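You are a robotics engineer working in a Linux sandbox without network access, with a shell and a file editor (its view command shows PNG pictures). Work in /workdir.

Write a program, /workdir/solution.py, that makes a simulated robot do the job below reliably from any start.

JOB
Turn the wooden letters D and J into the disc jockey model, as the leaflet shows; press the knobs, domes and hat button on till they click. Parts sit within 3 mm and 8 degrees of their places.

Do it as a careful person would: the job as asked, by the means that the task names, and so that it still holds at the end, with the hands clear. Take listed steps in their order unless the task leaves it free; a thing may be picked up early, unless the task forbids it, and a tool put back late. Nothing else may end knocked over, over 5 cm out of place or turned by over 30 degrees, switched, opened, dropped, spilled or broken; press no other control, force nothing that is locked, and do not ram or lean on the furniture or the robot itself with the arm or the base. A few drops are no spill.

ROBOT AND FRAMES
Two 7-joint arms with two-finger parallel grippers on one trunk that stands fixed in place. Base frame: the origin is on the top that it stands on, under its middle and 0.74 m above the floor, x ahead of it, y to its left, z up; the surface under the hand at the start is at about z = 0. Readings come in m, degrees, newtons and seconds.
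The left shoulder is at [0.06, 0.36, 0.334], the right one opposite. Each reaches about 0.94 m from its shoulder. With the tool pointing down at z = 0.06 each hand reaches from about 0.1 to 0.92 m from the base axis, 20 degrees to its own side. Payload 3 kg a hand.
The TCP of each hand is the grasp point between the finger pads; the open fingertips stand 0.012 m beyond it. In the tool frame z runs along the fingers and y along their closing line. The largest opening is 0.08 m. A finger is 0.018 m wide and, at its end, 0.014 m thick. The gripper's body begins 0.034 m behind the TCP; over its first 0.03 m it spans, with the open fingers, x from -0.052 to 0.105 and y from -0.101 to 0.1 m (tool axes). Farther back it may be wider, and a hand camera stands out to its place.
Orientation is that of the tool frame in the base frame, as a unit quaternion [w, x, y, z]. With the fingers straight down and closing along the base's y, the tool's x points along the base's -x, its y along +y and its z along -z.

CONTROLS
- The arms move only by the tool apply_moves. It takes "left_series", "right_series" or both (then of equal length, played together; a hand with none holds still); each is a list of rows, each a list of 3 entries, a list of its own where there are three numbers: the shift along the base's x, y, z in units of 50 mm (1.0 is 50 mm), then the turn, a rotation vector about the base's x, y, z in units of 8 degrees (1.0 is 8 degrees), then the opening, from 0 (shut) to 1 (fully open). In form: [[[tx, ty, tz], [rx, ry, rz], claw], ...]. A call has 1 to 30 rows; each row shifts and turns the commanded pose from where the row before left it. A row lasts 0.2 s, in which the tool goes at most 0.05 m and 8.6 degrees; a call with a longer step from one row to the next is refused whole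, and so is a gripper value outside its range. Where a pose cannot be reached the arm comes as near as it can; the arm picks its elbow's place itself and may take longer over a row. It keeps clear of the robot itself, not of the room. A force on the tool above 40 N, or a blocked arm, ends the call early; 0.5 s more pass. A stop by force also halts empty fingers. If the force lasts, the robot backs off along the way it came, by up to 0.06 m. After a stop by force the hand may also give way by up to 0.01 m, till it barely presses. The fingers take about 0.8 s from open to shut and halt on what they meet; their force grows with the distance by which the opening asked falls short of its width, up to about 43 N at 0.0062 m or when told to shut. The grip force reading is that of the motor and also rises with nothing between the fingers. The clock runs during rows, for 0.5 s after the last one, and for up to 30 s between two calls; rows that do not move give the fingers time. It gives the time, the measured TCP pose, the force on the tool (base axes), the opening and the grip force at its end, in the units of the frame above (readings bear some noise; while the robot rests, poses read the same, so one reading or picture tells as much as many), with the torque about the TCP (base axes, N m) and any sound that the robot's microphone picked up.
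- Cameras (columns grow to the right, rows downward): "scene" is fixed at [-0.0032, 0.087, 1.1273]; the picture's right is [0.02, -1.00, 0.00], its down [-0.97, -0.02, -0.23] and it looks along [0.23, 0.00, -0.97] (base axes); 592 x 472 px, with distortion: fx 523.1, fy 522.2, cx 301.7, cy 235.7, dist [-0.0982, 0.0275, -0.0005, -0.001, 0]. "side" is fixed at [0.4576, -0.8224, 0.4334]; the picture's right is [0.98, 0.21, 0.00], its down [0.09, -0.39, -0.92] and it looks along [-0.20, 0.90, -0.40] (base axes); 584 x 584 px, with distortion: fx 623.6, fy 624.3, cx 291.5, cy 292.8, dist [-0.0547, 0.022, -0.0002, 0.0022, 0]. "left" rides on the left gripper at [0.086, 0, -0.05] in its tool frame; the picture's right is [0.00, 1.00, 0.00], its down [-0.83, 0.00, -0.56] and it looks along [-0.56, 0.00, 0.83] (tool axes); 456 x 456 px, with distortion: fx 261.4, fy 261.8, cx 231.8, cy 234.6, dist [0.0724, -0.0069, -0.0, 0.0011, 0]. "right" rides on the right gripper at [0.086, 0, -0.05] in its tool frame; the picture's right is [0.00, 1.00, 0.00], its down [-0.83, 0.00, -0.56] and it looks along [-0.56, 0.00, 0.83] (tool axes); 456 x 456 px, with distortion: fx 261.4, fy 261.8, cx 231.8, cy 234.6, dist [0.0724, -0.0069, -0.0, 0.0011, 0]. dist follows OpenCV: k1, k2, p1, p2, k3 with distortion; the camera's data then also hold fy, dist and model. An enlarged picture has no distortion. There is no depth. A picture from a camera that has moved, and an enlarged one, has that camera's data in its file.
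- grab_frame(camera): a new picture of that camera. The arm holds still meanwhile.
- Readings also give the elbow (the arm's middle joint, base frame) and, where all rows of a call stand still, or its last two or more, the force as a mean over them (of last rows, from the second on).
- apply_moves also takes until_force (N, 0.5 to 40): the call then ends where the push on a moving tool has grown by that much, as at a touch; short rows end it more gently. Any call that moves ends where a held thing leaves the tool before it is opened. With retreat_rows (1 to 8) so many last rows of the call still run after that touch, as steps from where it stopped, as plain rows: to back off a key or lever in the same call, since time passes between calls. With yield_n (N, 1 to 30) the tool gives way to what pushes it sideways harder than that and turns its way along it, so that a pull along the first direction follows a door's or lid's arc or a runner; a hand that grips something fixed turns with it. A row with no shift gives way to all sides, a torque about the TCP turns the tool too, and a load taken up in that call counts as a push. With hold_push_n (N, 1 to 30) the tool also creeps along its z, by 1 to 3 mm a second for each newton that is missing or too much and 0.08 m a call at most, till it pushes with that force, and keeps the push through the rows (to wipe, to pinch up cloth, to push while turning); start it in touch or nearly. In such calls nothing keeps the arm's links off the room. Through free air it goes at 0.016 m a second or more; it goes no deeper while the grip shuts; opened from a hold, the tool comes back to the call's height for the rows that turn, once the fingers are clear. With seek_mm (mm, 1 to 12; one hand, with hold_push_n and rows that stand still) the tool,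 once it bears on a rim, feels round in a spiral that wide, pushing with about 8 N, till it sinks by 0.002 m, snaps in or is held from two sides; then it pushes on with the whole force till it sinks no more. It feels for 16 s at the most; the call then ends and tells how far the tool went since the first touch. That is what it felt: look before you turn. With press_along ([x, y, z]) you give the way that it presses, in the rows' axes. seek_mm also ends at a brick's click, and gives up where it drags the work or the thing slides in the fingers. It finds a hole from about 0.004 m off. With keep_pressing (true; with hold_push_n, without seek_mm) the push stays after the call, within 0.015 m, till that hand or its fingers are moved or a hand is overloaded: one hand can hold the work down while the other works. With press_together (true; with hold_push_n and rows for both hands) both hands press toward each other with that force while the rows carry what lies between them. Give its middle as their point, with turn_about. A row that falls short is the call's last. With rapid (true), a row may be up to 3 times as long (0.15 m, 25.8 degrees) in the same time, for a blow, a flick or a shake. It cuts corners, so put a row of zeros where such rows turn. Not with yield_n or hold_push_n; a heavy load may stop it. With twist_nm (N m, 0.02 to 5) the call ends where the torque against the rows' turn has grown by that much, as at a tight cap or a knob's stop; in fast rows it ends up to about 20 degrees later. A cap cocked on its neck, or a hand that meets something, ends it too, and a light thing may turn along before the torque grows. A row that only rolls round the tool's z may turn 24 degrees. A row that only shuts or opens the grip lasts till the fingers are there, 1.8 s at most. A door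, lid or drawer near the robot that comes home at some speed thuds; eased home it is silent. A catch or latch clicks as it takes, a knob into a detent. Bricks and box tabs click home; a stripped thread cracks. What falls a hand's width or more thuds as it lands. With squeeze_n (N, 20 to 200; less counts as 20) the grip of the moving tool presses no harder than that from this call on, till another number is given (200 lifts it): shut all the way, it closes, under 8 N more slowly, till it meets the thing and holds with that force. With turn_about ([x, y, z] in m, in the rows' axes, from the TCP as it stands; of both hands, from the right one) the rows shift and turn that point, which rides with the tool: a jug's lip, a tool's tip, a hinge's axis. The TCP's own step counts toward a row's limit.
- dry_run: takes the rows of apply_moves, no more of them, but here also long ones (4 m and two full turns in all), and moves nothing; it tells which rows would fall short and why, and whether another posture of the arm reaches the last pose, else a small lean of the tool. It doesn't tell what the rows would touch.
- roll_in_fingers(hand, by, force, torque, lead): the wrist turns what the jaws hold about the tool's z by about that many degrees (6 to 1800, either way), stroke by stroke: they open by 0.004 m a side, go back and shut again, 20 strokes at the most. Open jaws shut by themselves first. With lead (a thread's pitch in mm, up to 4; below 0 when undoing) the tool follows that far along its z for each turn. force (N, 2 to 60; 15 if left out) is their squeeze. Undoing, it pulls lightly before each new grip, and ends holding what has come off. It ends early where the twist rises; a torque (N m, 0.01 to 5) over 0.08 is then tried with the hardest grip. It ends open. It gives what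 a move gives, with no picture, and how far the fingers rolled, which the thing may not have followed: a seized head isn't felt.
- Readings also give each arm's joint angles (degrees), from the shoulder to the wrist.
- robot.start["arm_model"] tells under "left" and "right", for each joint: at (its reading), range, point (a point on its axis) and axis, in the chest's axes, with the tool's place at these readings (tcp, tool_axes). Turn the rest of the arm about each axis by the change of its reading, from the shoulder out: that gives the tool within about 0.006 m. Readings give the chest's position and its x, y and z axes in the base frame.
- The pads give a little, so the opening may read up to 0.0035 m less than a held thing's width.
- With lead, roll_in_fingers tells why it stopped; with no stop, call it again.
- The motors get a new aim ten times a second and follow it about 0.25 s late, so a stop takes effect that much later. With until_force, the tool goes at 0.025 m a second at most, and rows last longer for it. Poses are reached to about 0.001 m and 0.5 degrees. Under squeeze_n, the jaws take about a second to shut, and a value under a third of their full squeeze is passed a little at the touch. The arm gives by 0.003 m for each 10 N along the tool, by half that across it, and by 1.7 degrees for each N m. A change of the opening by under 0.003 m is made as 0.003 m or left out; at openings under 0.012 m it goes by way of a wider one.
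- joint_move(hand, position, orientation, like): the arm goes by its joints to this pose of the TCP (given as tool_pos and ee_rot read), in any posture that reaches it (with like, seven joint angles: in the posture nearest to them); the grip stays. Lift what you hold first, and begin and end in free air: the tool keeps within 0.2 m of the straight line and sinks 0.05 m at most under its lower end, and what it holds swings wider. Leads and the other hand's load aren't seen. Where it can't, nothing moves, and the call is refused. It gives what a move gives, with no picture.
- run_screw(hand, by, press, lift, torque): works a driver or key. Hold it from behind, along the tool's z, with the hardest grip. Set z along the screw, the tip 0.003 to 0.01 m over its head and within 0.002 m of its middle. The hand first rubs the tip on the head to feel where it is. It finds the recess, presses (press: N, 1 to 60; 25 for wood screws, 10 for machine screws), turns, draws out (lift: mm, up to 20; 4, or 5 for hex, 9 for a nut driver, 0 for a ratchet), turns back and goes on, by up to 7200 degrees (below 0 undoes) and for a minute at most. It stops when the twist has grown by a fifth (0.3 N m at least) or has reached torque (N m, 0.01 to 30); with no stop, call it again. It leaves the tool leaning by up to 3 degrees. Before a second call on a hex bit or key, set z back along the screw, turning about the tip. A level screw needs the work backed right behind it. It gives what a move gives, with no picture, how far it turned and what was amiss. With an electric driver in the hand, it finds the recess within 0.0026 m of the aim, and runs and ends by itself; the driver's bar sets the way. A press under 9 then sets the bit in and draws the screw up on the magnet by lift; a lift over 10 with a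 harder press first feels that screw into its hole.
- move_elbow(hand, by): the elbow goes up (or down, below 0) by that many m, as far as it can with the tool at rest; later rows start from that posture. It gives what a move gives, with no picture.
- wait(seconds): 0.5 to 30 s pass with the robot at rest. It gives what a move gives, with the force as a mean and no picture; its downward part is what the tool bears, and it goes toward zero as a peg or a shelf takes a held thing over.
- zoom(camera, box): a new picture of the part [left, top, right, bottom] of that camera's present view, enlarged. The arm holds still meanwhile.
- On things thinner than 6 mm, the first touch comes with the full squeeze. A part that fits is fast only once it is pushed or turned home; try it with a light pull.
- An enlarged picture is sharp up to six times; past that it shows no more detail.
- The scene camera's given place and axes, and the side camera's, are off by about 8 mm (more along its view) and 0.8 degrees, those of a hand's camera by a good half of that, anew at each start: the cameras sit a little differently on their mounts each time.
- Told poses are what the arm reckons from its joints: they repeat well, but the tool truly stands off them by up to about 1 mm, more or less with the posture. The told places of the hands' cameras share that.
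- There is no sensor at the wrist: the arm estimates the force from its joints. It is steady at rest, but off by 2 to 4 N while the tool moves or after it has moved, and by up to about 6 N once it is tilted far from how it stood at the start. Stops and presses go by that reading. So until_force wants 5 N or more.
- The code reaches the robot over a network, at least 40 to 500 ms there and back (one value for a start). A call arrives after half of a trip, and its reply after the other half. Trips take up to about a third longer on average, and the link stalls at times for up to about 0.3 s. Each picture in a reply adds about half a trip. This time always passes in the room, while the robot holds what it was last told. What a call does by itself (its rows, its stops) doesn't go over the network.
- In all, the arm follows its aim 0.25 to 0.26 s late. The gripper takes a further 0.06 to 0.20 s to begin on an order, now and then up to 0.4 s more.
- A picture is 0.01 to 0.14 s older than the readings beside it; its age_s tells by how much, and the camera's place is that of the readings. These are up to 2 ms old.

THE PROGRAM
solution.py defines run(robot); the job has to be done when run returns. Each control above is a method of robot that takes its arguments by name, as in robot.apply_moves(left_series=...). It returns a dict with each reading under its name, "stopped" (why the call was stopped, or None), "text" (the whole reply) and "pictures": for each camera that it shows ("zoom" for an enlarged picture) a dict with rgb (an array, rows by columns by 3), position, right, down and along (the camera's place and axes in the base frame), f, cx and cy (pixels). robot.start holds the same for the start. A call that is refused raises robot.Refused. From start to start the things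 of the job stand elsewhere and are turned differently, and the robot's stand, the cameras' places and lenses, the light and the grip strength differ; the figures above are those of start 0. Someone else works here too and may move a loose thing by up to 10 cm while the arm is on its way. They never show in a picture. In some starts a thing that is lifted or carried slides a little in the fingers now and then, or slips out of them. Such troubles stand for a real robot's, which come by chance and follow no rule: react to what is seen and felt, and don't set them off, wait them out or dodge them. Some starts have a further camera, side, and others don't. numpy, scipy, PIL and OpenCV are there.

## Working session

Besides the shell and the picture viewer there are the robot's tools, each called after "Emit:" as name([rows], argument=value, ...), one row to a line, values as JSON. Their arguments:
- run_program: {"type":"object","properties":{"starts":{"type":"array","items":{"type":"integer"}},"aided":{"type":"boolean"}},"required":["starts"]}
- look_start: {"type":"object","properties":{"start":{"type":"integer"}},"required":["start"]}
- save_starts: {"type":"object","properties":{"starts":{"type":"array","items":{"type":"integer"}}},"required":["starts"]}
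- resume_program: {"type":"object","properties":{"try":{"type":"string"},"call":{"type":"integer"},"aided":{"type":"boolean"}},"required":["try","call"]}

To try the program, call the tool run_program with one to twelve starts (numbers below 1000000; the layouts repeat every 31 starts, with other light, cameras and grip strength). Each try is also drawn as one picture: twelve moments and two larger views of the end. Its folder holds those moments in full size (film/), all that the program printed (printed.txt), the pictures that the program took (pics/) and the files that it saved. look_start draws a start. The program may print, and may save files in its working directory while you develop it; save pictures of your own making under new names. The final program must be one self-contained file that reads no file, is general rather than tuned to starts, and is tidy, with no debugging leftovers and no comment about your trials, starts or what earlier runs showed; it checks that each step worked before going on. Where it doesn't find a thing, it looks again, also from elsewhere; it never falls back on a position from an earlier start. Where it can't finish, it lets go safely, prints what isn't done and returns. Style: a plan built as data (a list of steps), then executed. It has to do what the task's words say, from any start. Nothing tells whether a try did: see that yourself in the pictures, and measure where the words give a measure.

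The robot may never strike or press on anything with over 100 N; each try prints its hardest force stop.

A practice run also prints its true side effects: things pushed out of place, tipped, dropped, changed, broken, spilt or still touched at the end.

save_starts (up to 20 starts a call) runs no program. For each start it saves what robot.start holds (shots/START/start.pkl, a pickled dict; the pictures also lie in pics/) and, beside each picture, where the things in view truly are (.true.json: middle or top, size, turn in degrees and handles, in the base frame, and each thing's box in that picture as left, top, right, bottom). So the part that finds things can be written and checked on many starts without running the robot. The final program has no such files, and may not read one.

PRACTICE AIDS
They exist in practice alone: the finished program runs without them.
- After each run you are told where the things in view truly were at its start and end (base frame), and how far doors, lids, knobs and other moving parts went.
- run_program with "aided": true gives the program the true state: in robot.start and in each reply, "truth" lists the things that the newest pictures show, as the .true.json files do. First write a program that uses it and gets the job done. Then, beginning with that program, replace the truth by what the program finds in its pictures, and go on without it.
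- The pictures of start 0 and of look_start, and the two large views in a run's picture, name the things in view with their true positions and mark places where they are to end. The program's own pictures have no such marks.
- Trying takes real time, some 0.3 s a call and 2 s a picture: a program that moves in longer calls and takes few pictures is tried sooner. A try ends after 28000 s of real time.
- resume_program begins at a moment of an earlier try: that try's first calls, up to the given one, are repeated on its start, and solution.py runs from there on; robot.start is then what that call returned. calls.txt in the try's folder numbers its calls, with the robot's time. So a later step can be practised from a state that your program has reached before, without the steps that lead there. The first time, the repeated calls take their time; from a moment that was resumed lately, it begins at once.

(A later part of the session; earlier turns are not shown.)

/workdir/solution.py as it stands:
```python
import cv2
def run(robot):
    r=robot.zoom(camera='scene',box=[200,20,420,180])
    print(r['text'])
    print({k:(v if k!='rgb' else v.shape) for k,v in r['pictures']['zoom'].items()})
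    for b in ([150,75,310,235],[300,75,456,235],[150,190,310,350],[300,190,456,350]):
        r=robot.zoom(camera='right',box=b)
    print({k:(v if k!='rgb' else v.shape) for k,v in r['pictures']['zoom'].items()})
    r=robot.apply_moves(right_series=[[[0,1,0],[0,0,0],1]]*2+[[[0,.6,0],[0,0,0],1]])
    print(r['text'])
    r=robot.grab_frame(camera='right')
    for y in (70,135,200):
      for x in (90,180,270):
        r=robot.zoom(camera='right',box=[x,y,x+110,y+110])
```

View /workdir/tmp/m8.png

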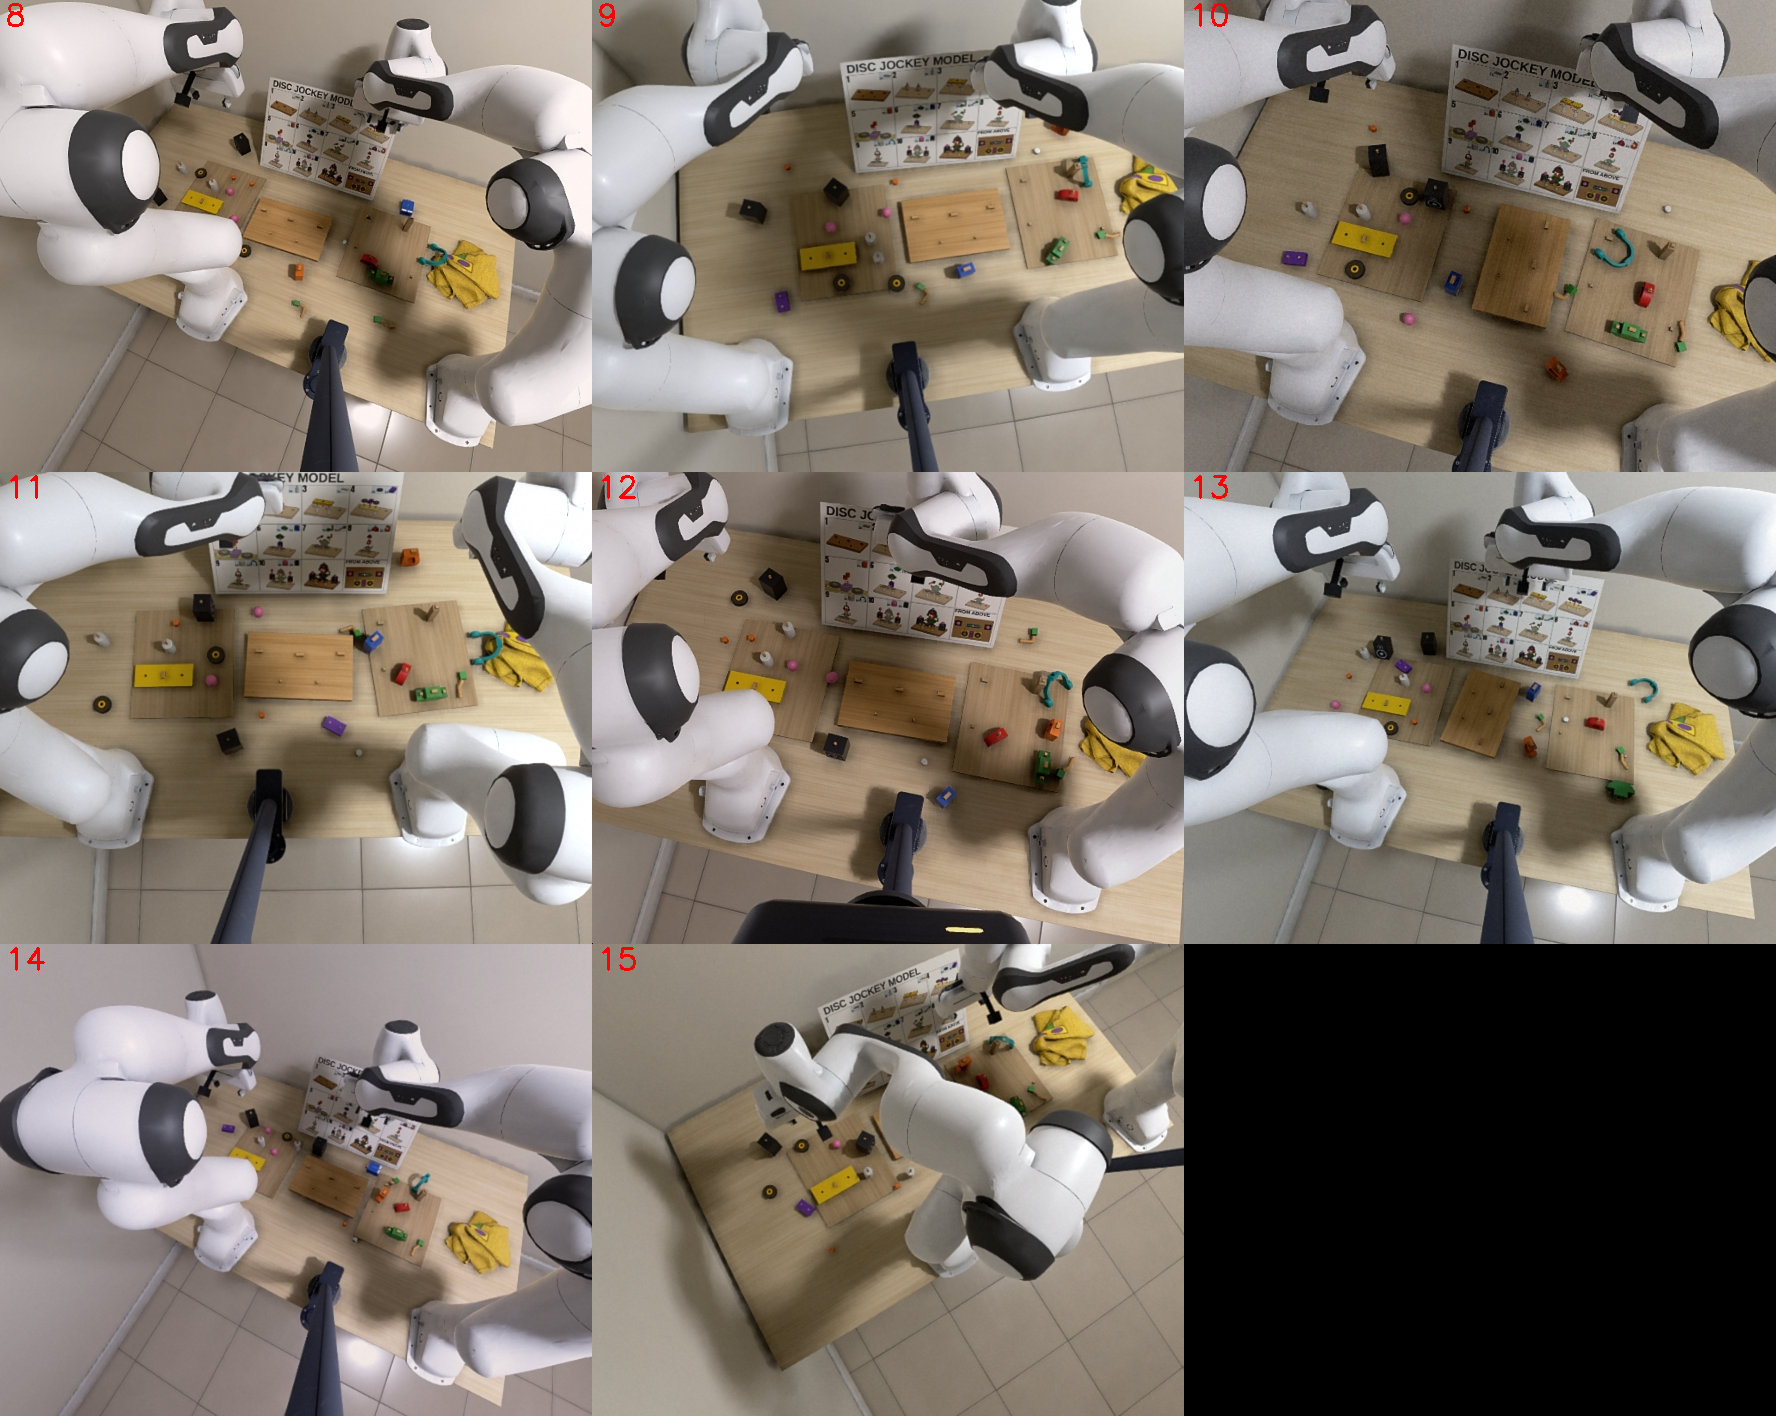

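```bash
cd /workdir; mkdir -p dev; cat > dev/xlib.py <<'E'
import time, pickle
import numpy as np, cv2
from scipy.spatial.transform import Rotation as Rot
def T_of(R,p):
    T=np.eye(4);T[:3,:3]=R;T[:3,3]=p;return T
def rot(v): return Rot.from_rotvec(np.asarray(v,float)).as_matrix()
DOWN=np.diag([-1.,1,-1])
def down(yaw,pitch=0,roll=0):
    return rot([0,0,np.radians(yaw)])@DOWN@rot([0,np.radians(pitch),0])@rot([np.radians(roll),0,0])
class X:
    def __init__(s,robot):
        s.r=robot; s.last=robot.start; s.log=[]; s.claw={'left':1,'right':1}; s.model=robot.start.get('arm_model')
        s.cmd={h:s.pose(h) for h in s.claw}; s.t0=time.time()
    def pose(s,h):
        q=s.last[h+'_ee_rot']; return T_of(Rot.from_quat([q[1],q[2],q[3],q[0]]).as_matrix(),s.last[h+'_tool_pos'])
    def go(s,h,p,R=None,via=None,step=0.04,claw=None,**kw):
        T0=s.pose(h); R=T0[:3,:3] if R is None else R
        if claw is not None: s.claw[h]=claw
        d=np.asarray(p)-T0[:3,3]; w=Rot.from_matrix(R@T0[:3,:3].T).as_rotvec()
        n=int(max(1,np.ceil(np.linalg.norm(d)/step),np.ceil(np.degrees(np.linalg.norm(w))/8)))
        rows=[[(d/n/.05).tolist(),(np.degrees(w)/n/8).tolist(),s.claw[h]]]*n
        for i in range(0,n,30):
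            s.last=s.r.apply_moves(**{h+'_series':rows[i:i+30]},**kw)
            if s.last['stopped']: print('STOP',s.last['stopped']); break
        e=s.pose(h); err=(e[:3,3]-p)*1000; a=np.degrees(Rot.from_matrix(e[:3,:3]@R.T).magnitude())
        if np.linalg.norm(err)>2 or a>1: print('off',h,np.round(p,3),err.round(1),round(a,1),s.last[h+'_joint angles'])
        return s.last
    def grip(s,h,c,**kw):
        s.claw[h]=c; s.last=s.r.apply_moves(**{h+'_series':[[[0,0,0],[0,0,0],c]]*3},**kw); return s.last
    def keep(s,tag,cam,pic):
        s.log.append(dict(tag=tag,cam=cam,pic=pic,state={k:v for k,v in s.last.items() if k not in('pictures','arm_model')})); return pic
    def grab(s,cam,tag=''):
        return s.keep(tag,cam,s.r.grab_frame(camera=cam)['pictures'][cam])
    def campose(s,h):
        T=s.pose(h); a=np.radians(34.25)
        return T@T_of(np.array([[0,1,0],[-np.cos(a),0,-np.sin(a)],[-np.sin(a),0,np.cos(a)]]).T,[.086,0,-.0505])
    def zoom(s,h,p,rad,tag=''):
        C=s.campose(h); x=C[:3,:3].T@(np.asarray(p)-C[:3,3]); u=x[:2]/x[2]; u=u*(1+.0724*(u@u))*261.5+[231.8,234.6]
        r=min(227,max(38,rad/x[2]*261.5)); u=np.clip(u,r,456-r)
        return s.keep(tag,h,s.r.zoom(camera=h,box=[float(u[0]-r),float(u[1]-r),float(u[0]+r),float(u[1]+r)])['pictures']['zoom'])
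    def view(s,h,p,yaw,ang,dist,pitch=0):
        R=down(yaw,pitch); a=np.radians(ang)
        ray=R@np.array([-np.sin(a),0,np.cos(a)])
        return s.go(h,np.asarray(p)-ray*dist-R@np.array([.086,0,-.0505]),R)
    def save(s,name='log.pkl'):
        pickle.dump(s.log,open(name,'wb')); print('real',time.time()-s.t0)
E
cat > dev/e1.py <<'E'
def run(robot):
    x=X(robot)
    t=time.time(); x.go('left',[.42,.45,.3]); print('move',time.time()-t, x.last['time']); print(x.last['text']); print(list(x.last), list(x.last.get('pictures',{})))
    t=time.time(); x.grab('left'); print('grab',time.time()-t)
    t=time.time(); r=robot.wait(seconds=10); print('wait10',time.time()-t)
    print(robot.dry_run(left_series=[[[0,0,-3],[0,0,0],1],[[12,0,0],[0,0,0],1]]))
    x.go('right',[.4,-.2,.3])
    for h,c,yaws in (('left',[.29,.36,.02],[0,-60,-120,-60,0,60,100,0]),('right',[.28,-.22,.02],[0,-50,-100,0,60,120,0])):
        for i,yaw in enumerate(yaws):
            x.view(h,c,yaw,30,.3,pitch=[0,15,-10][i%3]); print(h,yaw,x.last[h+'_joint angles'])
            x.grab(h,'cal'); t=time.time(); x.zoom(h,c,.12,'calz'); print('zoom',time.time()-t)
        x.go(h,[.35,.45 if h=='left' else -.3,.3],down(0))
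        for cl in (1,.5,0):
            x.grip(h,cl); x.grab(h,'finger%s'%cl); T=x.pose(h)
            for sg in ((1,-1) if cl else (0,)): x.zoom(h,T[:3,3]+T[:3,1]*sg*(.04*cl+.007),.02,'fz%s'%cl)
        x.grip(h,1)
    x.save()
E
cat dev/xlib.py dev/e1.py > solution.py
```

```text
(no output)
```

Emit:
run_program(starts=[0])

```text
start 0: the program ran to its end; ended at 91 s after 76 calls; force stops 0; side effects: none; picture: runs/005_start0/film.png
truly, at the start (base frame, m): model stage middle [0.222, 0.081, 0.015], turned -26.0 degrees; toy speaker middle [0.39, 0.457, 0.041], turned 105.0 degrees; desk leg middle [0.283, 0.243, 0.037], turned 120.0 degrees; toy speaker middle [0.442, 0.349, 0.039], turned -103.0 degrees; desk leg middle [0.321, 0.306, 0.037], turned 165.0 degrees; toy record middle [0.164, 0.524, 0.005], turned -62.0 degrees; desk top middle [0.255, 0.402, 0.015], turned -90.0 degrees; mixer block middle [0.524, 0.418, 0.011], turned 15.0 degrees; trouser block middle [0.413, -0.03, 0.028], turned 65.0 degrees; shirt block middle [0.208, -0.218, 0.03], turned 88.0 degrees; reaching arm middle [0.205, -0.285, 0.012], turned -90.0 degrees; raised arm middle [0.485, -0.145, 0.008], turned -124.0 degrees; j-shaped head middle [0.233, -0.34, 0.031], turned 13.0 degrees; d-shaped hat middle [0.338, -0.216, 0.031], turned 145.0 degrees; toy headphones middle [0.427, -0.324, 0.013], turned -97.0 degrees; mixer knob middle [0.218, 0.301, 0.014], turned -38.0 degrees
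truly, at the end (base frame, m): model stage middle [0.222, 0.081, 0.015], turned -26.0 degrees; toy speaker middle [0.39, 0.457, 0.041], turned 105.0 degrees; desk leg middle [0.283, 0.243, 0.037], turned 120.0 degrees; toy speaker middle [0.442, 0.349, 0.039], turned -103.0 degrees; desk leg middle [0.321, 0.306, 0.037], turned 165.0 degrees; toy record middle [0.164, 0.524, 0.005], turned -62.0 degrees; desk top middle [0.255, 0.402, 0.015], turned -90.0 degrees; mixer block middle [0.524, 0.418, 0.011], turned 15.0 degrees; trouser block middle [0.413, -0.03, 0.028], turned 65.0 degrees; shirt block middle [0.208, -0.218, 0.03], turned 88.0 degrees; reaching arm middle [0.205, -0.285, 0.012], turned -90.0 degrees; raised arm middle [0.485, -0.145, 0.008], turned -124.0 degrees; j-shaped head middle [0.233, -0.34, 0.031], turned 13.0 degrees; d-shaped hat middle [0.338, -0.216, 0.031], turned 145.0 degrees; toy headphones middle [0.427, -0.324, 0.013], turned -97.0 degrees; mixer knob middle [0.218, 0.301, 0.014], turned -38.0 degrees
ere)', 'pictures': {}}
off left [0.226 0.36  0.229] [70.  33.1 25.7] 0.2 [-45.6, -72.2, 42.3, 173.8, 41.1, 76.8, -41.3]
left 0 [-45.6, -72.2, 42.3, 173.8, 41.1, 76.8, -41.3]
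zoom 0.7810473442077637
left -60 [-29.7, -64.4, 44.6, 173.4, 26.7, 71.6, -79.4]
zoom 0.7223718166351318
left -120 [-47.6, -35.5, 30.1, 165.8, 27.6, 57.5, -161.1]
zoom 0.7203233242034912
STOP stopped in row 7 (left hand): the arm was blocked; the commanded pose is now the measured one
off left [0.258 0.415 0.229] [25.1  8.  -4.6] 18.9 [-68.9, -88.2, 59.4, 174.3, 60.5, 93.5, -142.7]
left -60 [-68.9, -88.2, 59.4, 174.3, 60.5, 93.5, -142.7]
zoom 0.9680831432342529
STOP stopped in row 2 (left hand): the arm was blocked (arm near the robot's body); the commanded pose is now the measured one
off left [0.282 0.36  0.239] [  0.8  63.1 -13.9] 79.7 [-72.7, -94.9, 62.2, 173.5, 63.5, 100.2, -145.0]
left 0 [-72.7, -94.9, 62.2, 173.5, 63.5, 100.2, -145.0]
zoom 0.8060717582702637
off left [0.24  0.274 0.215] [ 42.9 149.2   9.8] 137.8 [-72.6, -94.9, 62.2, 173.5, 63.5, 100.2, -144.4]
left 60 [-72.6, -94.9, 62.2, 173.5, 63.5, 100.2, -144.4]
zoom 0.8945803642272949
off left [0.301 0.297 0.229] [-17.8 122.   -4.5] 173.7 [-73.1, -98.5, 63.2, 173.5, 64.9, 103.5, -140.7]
left 100 [-73.1, -98.5, 63.2, 173.5, 64.9, 103.5, -140.7]
zoom 0.7170126438140869
off left [0.282 0.36  0.239] [  0.9  59.1 -13.9] 75.3 [-73.1, -98.4, 63.2, 173.5, 64.9, 103.4, -140.8]
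left 0 [-73.1, -98.4, 63.2, 173.5, 64.9, 103.4, -140.8]
zoom 0.7375051975250244
off right [ 0.216 -0.22   0.229] [18.8  3.1  7.9] 0.0 [94.5, -98.7, -59.9, 174.0, -60.9, 101.6, 89.2]
right 0 [94.5, -98.7, -59.9, 174.0, -60.9, 101.6, 89.2]
zoom 0.7370750904083252
right -50 [76.2, -74.6, -60.6, 170.2, -44.7, 73.3, 114.2]
zoom 1.0099127292633057
off right [ 0.297 -0.122  0.215] [-0.7 -5.6  2. ] 3.8 [-4.6, -38.4, 54.8, 159.3, 31.0, 57.0, 118.4]
right -100 [-4.6, -38.4, 54.8, 159.3, 31.0, 57.0, 118.4]
zoom 0.8410606384277344
off right [ 0.216 -0.22   0.229] [14.4 17.1 -1.9] 16.9 [-12.1, -98.8, 63.7, 173.8, 63.6, 100.5, 10.2]
right 0 [-12.1, -98.8, 63.7, 173.8, 63.6, 100.5, 10.2]
zoom 0.7787690162658691
right 60 [-19.8, -66.4, 58.7, 164.2, 40.2, 81.5, -63.1]
zoom 0.7586636543273926
right 120 [-21.4, -43.8, 32.6, 170.7, 36.9, 59.1, -139.8]
zoom 1.036097764968872
off right [ 0.216 -0.22   0.229] [ 70.7 -53.2  -8.9] 74.5 [-39.1, -93.1, 62.5, 173.6, 68.1, 100.3, -106.9]
right 0 [-39.1, -93.1, 62.5, 173.6, 68.1, 100.3, -106.9]
zoom 0.811145544052124
real 98.71446132659912
```

```bash
cd /workdir; head -30 runs/005_start0/printed.txt | cut -c1-700; ls runs/005_start0; cat > dev/mont.py <<'E'
import cv2,numpy as np,pickle
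def mont(ims,name,cols=4,size=None):
    if size: ims=[cv2.resize(i,(size,size),interpolation=cv2.INTER_AREA) for i in ims]
    ims=list(ims)
    while len(ims)%cols: ims.append(ims[0]*0)
    cv2.imwrite(name,np.vstack([np.hstack(ims[i:i+cols]) for i in range(0,len(ims),cols)])[:,:,::-1])
def lab(im,t):
    im=np.ascontiguousarray(im).copy(); cv2.putText(im,str(t),(5,20),0,.6,(255,0,255),2); return im
E
cd dev; python3 -c "
from mont import *
L=pickle.load(open('../runs/005_start0/log.pkl','rb'))
ims=[lab(l['pic']['rgb'],(i,l['tag'])) for i,l in enumerate(L) if l['cam']=='left' and l['tag'][0]=='f']
ims+=[lab(l['pic']['rgb'],(i,l['tag'])) for i,l in enumerate(L) if l['tag']=='calz'][1:12:3]
mont(ims,'../tmp/a.png',4,400)
"
```

```text
move 0.9832296371459961 1.1
time: 1.1
left_tool_pos: [0.4194, 0.4494, 0.2996]
left_ee_rot: [0.002, 0.0, 1.0, 0.001]
left_contact_force: [2.8, 0.4, 1.9]
left_torque: [-0.08, 0.45, 0.0]
left_gripper_width: 0.08
left_grip_force: 0.0
left_joint angles: [-15.9, -29.6, 1.9, 153.1, 1.0, 56.3, -14.8]
left_elbow: [-0.02, 0.3341, 0.6501]
right_tool_pos: [0.5163, -0.0395, 0.3511]
right_ee_rot: [0.0, 0.0, 1.0, 0.0]
right_contact_force: [-0.1, 0.2, 0.2]
right_torque: [-0.01, 0.01, 0.07]
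right_gripper_width: 0.08
right_grip_force: 0.1
right_joint angles: [37.8, 0.9, -2.7, 114.6, 0.0, 64.5, 35.1]
right_elbow: [0.131, -0.3102, 0.649]
left joints allow a turn about the tool's z of: [240.0, -180.0]
chest position: [0.0001, -0.0001, 0.334]
chest axes: [[1.0, 0.0, 0.0], [0.0, 1.0, 0.0], [0.0, 0.0, 1.0]]
['stopped', 'text', 'time', 'left_tool_pos', 'left_ee_rot', 'left_contact_force', 'left_torque', 'left_gripper_width', 'left_grip_force', 'left_joint angles', 'left_elbow', 'right_tool_pos', 'right_ee_rot', 'right_contact_force', 'right_torque', 'right_gripper_width', 'right_grip_force', 'right_joint angles', 'right_elbow', "left joints allow a turn about the tool's z of", 'chest position', 'chest axes', 'pictures'] []
grab 0.6902539730072021
wait10 8.79530954360962
{'stopped': None, 'text': 'left hand would fall short: row 2 (row 2: the arm is stretched; short by 0.158 m and 0.0 degrees; no clear posture reaches the last pose from here)', 'left hand would fall short': 'row 2 (row 2: the arm is stretched; short by 0.158 m and 0.0 degrees; no clear posture reaches the last pose from here)', 'pictures': {}}
off left [0.226 0.36  0.229] [70.  33.1 25.7] 0.2 [-45.6, -72.2, 42.3, 173.8, 41.1, 76.8, -41.3]
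left 0 [-45.6, -72.2, 42.3, 173.8, 41.1, 76.8, -41.3]
zoom 0.7810473442077637
left -60 [-29.7, -64.4, 44.6, 173.4, 26.7, 71.6, -79.4]
zoom 0.7223718166351318
calls.txt
film
film.png
log.pkl
pics
printed.txt
solution.pyTraceback (most recent call last):
  File "<string>", line 4, in <module>
    ims=[lab(l['pic']['rgb'],(i,l['tag'])) for i,l in enumerate(L) if l['cam']=='left' and l['tag'][0]=='f']
                                                                                           ~~~~~~~~^^^
IndexError: string index out of range
```

View /workdir/tmp/a.png

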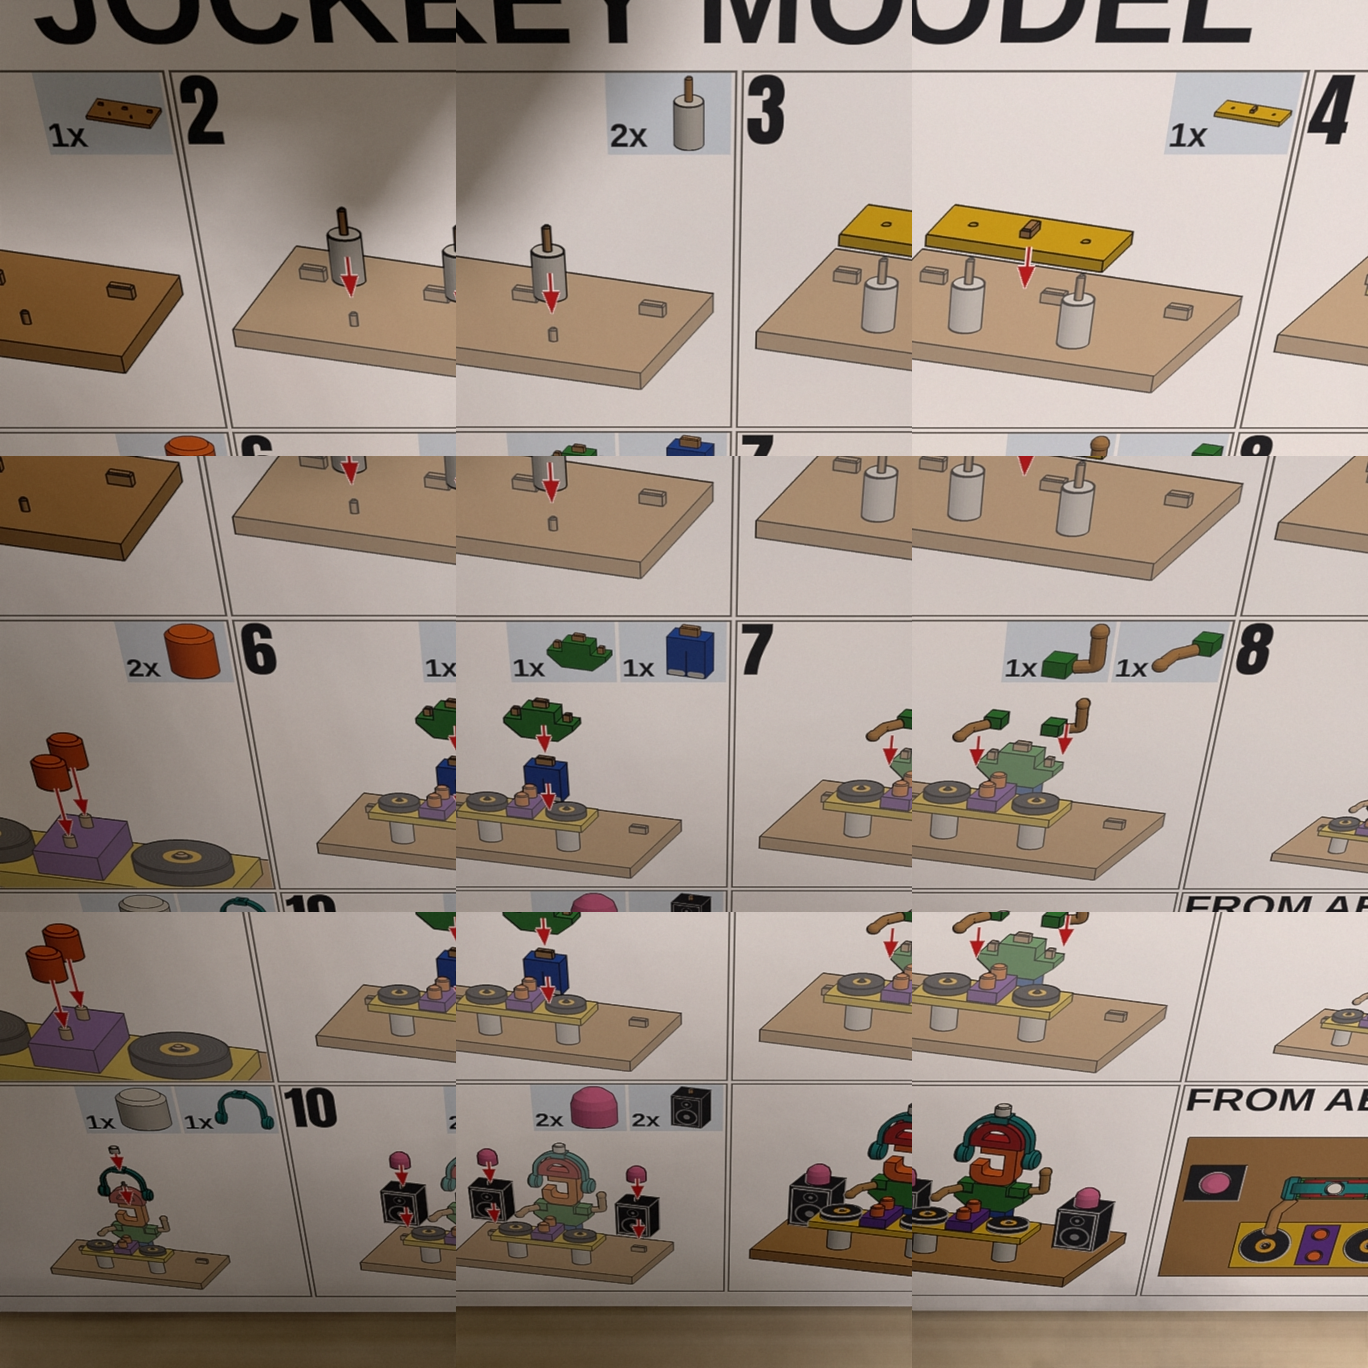

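```bash
cd /workdir/dev; python3 -c "
from mont import *
L=pickle.load(open('../runs/005_start0/log.pkl','rb'))
ims=[lab(l['pic']['rgb'],(i,l['tag'])) for i,l in enumerate(L) if l['cam']=='left' and l['tag'][:1]=='f']
ims+=[lab(l['pic']['rgb'],(i,l['tag'])) for i,l in enumerate(L) if l['tag']=='calz'][1:12:3]
mont(ims,'../tmp/a.png',4,400)
from xlib import *
for l in L[::3]:
    h=l['cam'];s=l['state'];p=l['pic'];q=s[h+'_ee_rot'];R=Rot.from_quat([q[1],q[2],q[3],q[0]]).as_matrix()
    C=np.array([p['right'],p['down'],p['along']]).T
    print(h,(R.T@(p['position']-s[h+'_tool_pos'])*1000).round(2),(R.T@C).round(3).T.tolist())
"
```

```text
left [ 84.7    0.9  -50.74] [[0.0, 1.0, 0.0], [-0.828, 0.0, -0.56], [-0.56, -0.0, 0.828]]
left [ 86.4    0.62 -50.18] [[0.003, 1.0, -0.001], [-0.827, 0.002, -0.563], [-0.563, 0.002, 0.827]]
left [ 86.64   0.24 -50.64] [[0.004, 1.0, -0.004], [-0.827, 0.001, -0.562], [-0.562, 0.006, 0.827]]
left [ 86.13   1.11 -50.99] [[0.002, 1.0, -0.0], [-0.828, 0.001, -0.561], [-0.561, 0.001, 0.828]]
left [ 86.16   0.87 -50.68] [[0.0, 1.0, -0.0], [-0.828, -0.0, -0.561], [-0.561, 0.0, 0.828]]
left [ 86.48   0.94 -50.4 ] [[0.001, 1.0, -0.002], [-0.827, -0.001, -0.562], [-0.562, 0.002, 0.827]]
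left [ 85.1    0.33 -50.54] [[0.001, 1.0, -0.002], [-0.827, 0.0, -0.562], [-0.562, 0.002, 0.827]]
left [ 85.1    0.33 -50.54] [[0.001, 1.0, -0.002], [-0.827, 0.0, -0.562], [-0.562, 0.002, 0.827]]
left [ 85.1    0.33 -50.54] [[0.001, 1.0, -0.002], [-0.827, 0.0, -0.562], [-0.562, 0.002, 0.827]]
right [ 85.01  -0.45 -51.5 ] [[0.003, 1.0, -0.001], [-0.827, 0.002, -0.562], [-0.562, 0.003, 0.827]]
right [ 84.86   0.25 -51.45] [[0.001, 1.0, -0.003], [-0.829, -0.001, -0.559], [-0.559, 0.003, 0.829]]
right [ 87.4   -0.32 -50.87] [[-0.003, 1.0, 0.001], [-0.827, -0.002, -0.562], [-0.562, -0.002, 0.827]]
right [ 87.03   0.43 -51.25] [[-0.002, 1.0, 0.001], [-0.827, -0.002, -0.562], [-0.562, -0.002, 0.827]]
right [ 85.7   -0.95 -51.08] [[-0.0, 1.0, -0.0], [-0.827, -0.0, -0.562], [-0.562, -0.0, 0.827]]
right [ 85.6   -0.95 -50.98] [[-0.0, 1.0, -0.0], [-0.827, -0.0, -0.562], [-0.562, -0.0, 0.827]]
right [ 85.6   -0.95 -51.08] [[-0.0, 1.0, -0.0], [-0.827, -0.0, -0.562], [-0.562, -0.0, 0.827]]
```

View /workdir/tmp/a.png

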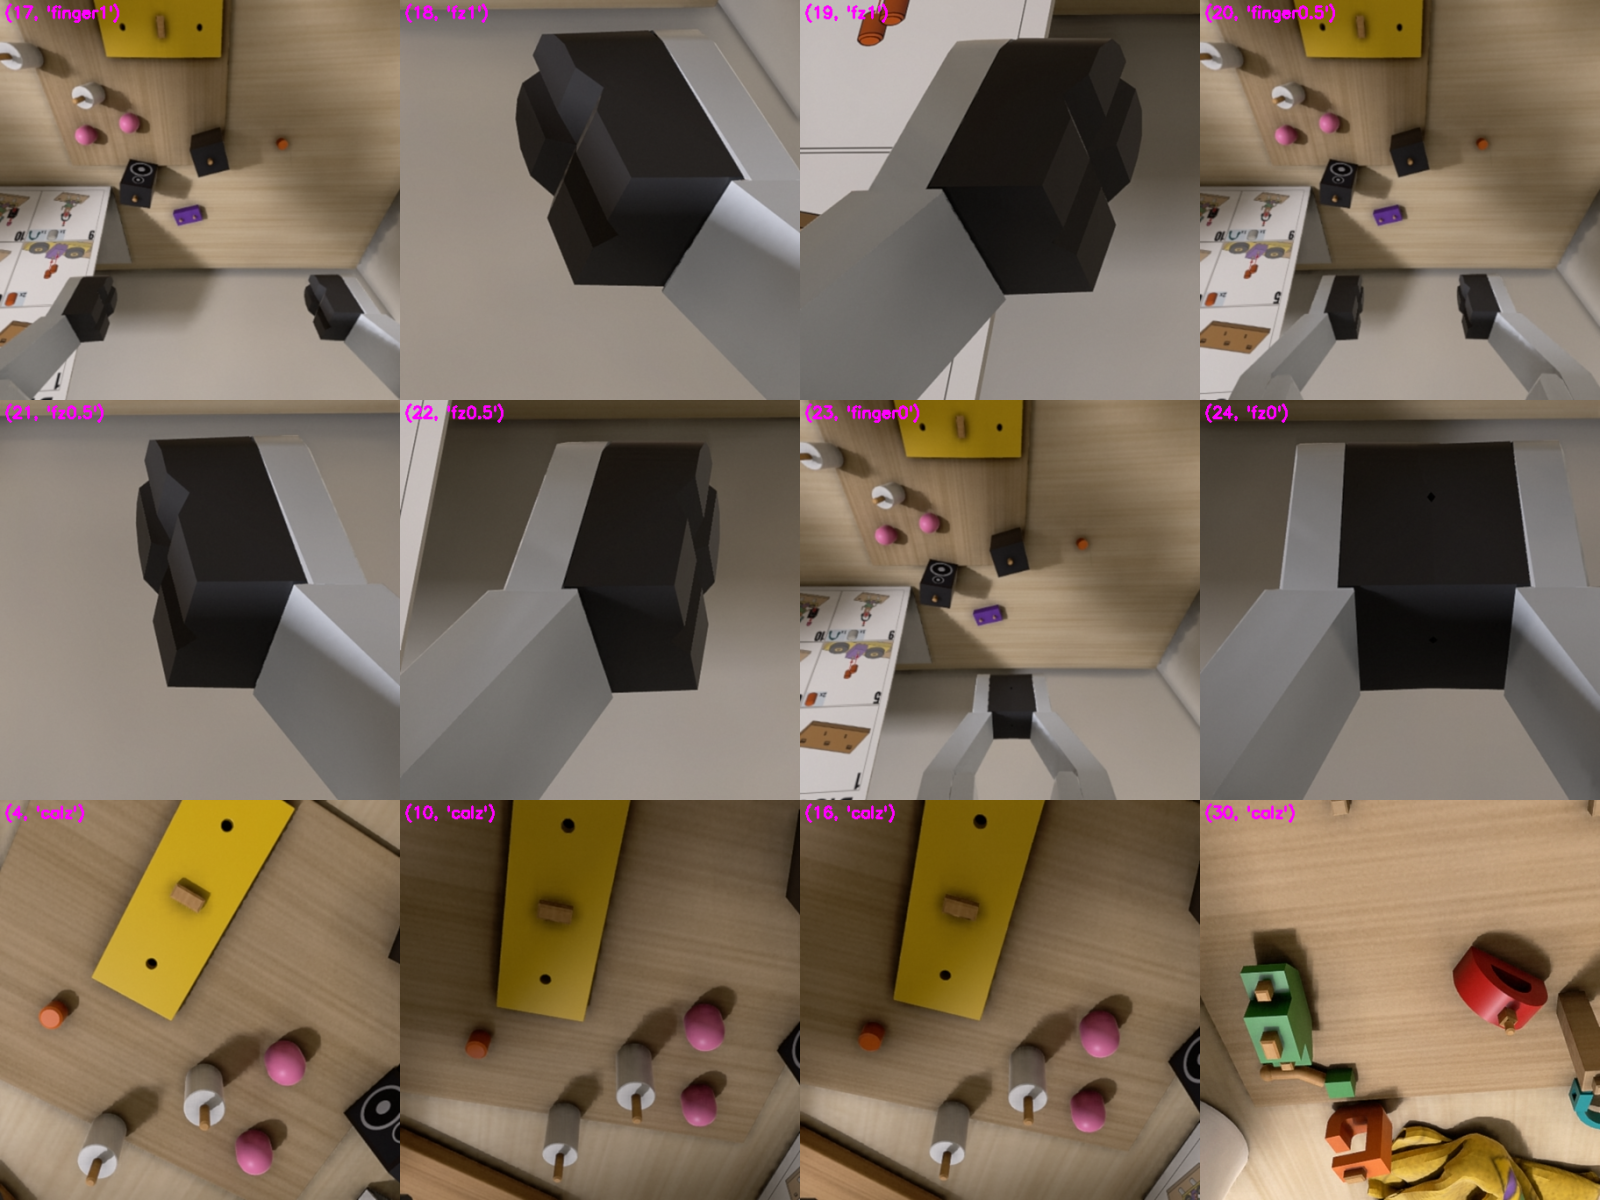

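```bash
cd /workdir/dev; python3 - <<'E'
import pickle,numpy as np
from xlib import *
from mont import *
DH=[(0,.333,0),(0,0,-90),(0,.316,90),(.0825,0,90),(-.0825,.384,-90),(0,0,90),(.088,0,90)]
def fk(q,base):
    T=T_of(np.eye(3),base);out=[]
    for (a,d,al),t in zip(DH,q):
        T=T@T_of(rot([np.radians(al),0,0]),[a,0,0])@T_of(rot([0,0,t]),[0,0,d]);out.append(T)
    return out
for s in (0,1,5):
  p=pickle.load(open(f'../shots/{s}/start.pkl','rb'))
  for h,sg in (('left',-1),('right',1)):
    m=p['arm_model'][h]; r=np.radians(m['at'])
    q=r*[sg,1,sg,-1,sg,-1,-sg]+[0,0,0,0,0,np.pi,0]
    for s5 in(1,-1):
     for s7 in (1,-1):
      q=r*[sg,1,sg,-1,s5*sg,-1,s7*sg]+[0,0,0,0,0,np.pi,0]
      F=fk(q,[.06,-sg*.36,-.333])
      Tt=T_of(np.array(m['tool_axes']).T,m['tcp']); X_=np.linalg.inv(F[6])@Tt
      dots=[round(float(f[:3,2]@a),3) for f,a in zip(F,m['axis'])]
      if dots[4]*s5*sg>0 and dots[6]*s7*sg>0: print(s,h,s5*sg,s7*sg,dots,X_[:3,3].round(4),np.degrees(Rot.from_matrix(X_[:3,:3]).as_rotvec()).round(2),m['range'][6])
for s in range(0,12):
  p=pickle.load(open(f'../shots/{s}/start.pkl','rb'));o=[]
  for h in('left','right'):
    q=p[h+'_ee_rot'];R=Rot.from_quat([q[1],q[2],q[3],q[0]]).as_matrix();c=p['pictures'][h]
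    o+=[(R.T@(c['position']-p[h+'_tool_pos'])*1000).round(1),(R.T@c['along']).round(4)]
  print(s,*o)
ims=[]
for s in (0,1,3,17,19,30):
  p=pickle.load(open(f'../shots/{s}/start.pkl','rb')); ims.append(lab(p['pictures']['side']['rgb'],s))
mont(ims,'../tmp/a.png',3,584)
E
```

```text
0 left -1 -1 [-1.0, 1.0, -1.0, -1.0, -1.0, -1.0, -1.0] [ 0.     -0.      0.2069] [1.0e-02 0.0e+00 1.8e+02] [-209.0, 119.0]
0 right 1 1 [1.0, 1.0, 1.0, -1.0, 1.0, -1.0, 1.0] [1.000e-04 1.000e-04 2.069e-01] [-1.0e-02  1.0e-02 -1.8e+02] [-209.0, 119.0]
1 left -1 -1 [-1.0, 1.0, -1.0, -1.0, -1.0, -1.0, -1.0] [1.000e-04 1.000e-04 2.069e-01] [2.0e-02 1.0e-02 1.8e+02] [-209.0, 119.0]
1 right 1 1 [1.0, 1.0, 1.0, -1.0, 1.0, -1.0, 1.0] [0.000e+00 1.000e-04 2.069e-01] [  -0.     -0.   -179.99] [-209.0, 119.0]
5 left -1 -1 [-1.0, 1.0, -1.0, -1.0, -1.0, -1.0, -1.0] [0.    0.    0.207] [-1.0e-02 -0.0e+00  1.8e+02] [-209.0, 119.0]
5 right 1 1 [1.0, 1.0, 1.0, -1.0, 1.0, -1.0, 1.0] [ 0.    -0.     0.207] [1.0000e-02 0.0000e+00 1.7999e+02] [-209.0, 119.0]
0 [ 85.5   0.4 -50.8] [-0.5631  0.0014  0.8264] [ 86.1  -0.9 -50.9] [-0.5632  0.0015  0.8262]
1 [ 86.1   0.7 -50.6] [-5.639e-01 -4.000e-04  8.258e-01] [ 85.7  -0.5 -50.9] [-0.5642  0.      0.8257]
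2 [ 86.8  -0.6 -50.9] [-0.5622 -0.0015  0.8269] [ 86.9   0.8 -50.9] [-0.5635 -0.0013  0.8261]
3 [ 87.4   0.3 -50.5] [-5.622e-01  3.000e-04  8.270e-01] [ 86.1   0.9 -51. ] [-0.5619  0.001   0.8272]
4 [ 86.7  -0.6 -50.7] [-0.5629 -0.0011  0.8265] [ 86.8   0.2 -50.7] [-0.5625 -0.001   0.8267]
5 [ 85.8   0.5 -50.5] [-0.5628 -0.      0.8267] [ 85.6  -0.5 -50.8] [-0.5633  0.001   0.8263]
6 [ 86.4  -0.7 -50.6] [-5.624e-01  4.000e-04  8.269e-01] [ 86.8   0.4 -50.9] [-5.617e-01  1.000e-04  8.274e-01]
7 [ 85.3  -0.2 -50.5] [-5.627e-01 -7.000e-04  8.267e-01] [ 86.6  -0.9 -51. ] [-5.624e-01 -5.000e-04  8.269e-01]
8 [ 85.4   0.3 -50.4] [-0.5623 -0.0021  0.8269] [ 85.8  -1.1 -51.1] [-5.626e-01 -8.000e-04  8.267e-01]
9 [ 86.4  -1.2 -50.4] [-5.630e-01  1.000e-04  8.264e-01] [ 87.5  -0.3 -51.1] [-5.612e-01  1.000e-04  8.277e-01]
10 [ 85.4   0.4 -50.5] [-5.626e-01  3.000e-04  8.267e-01] [ 86.2  -0.9 -50.7] [-5.631e-01 -1.000e-04  8.264e-01]
11 [ 86.6   0.8 -50.5] [-5.613e-01 -7.000e-04  8.275e-01] [ 85.7   0.3 -50.7] [-0.5608  0.      0.8279]
```

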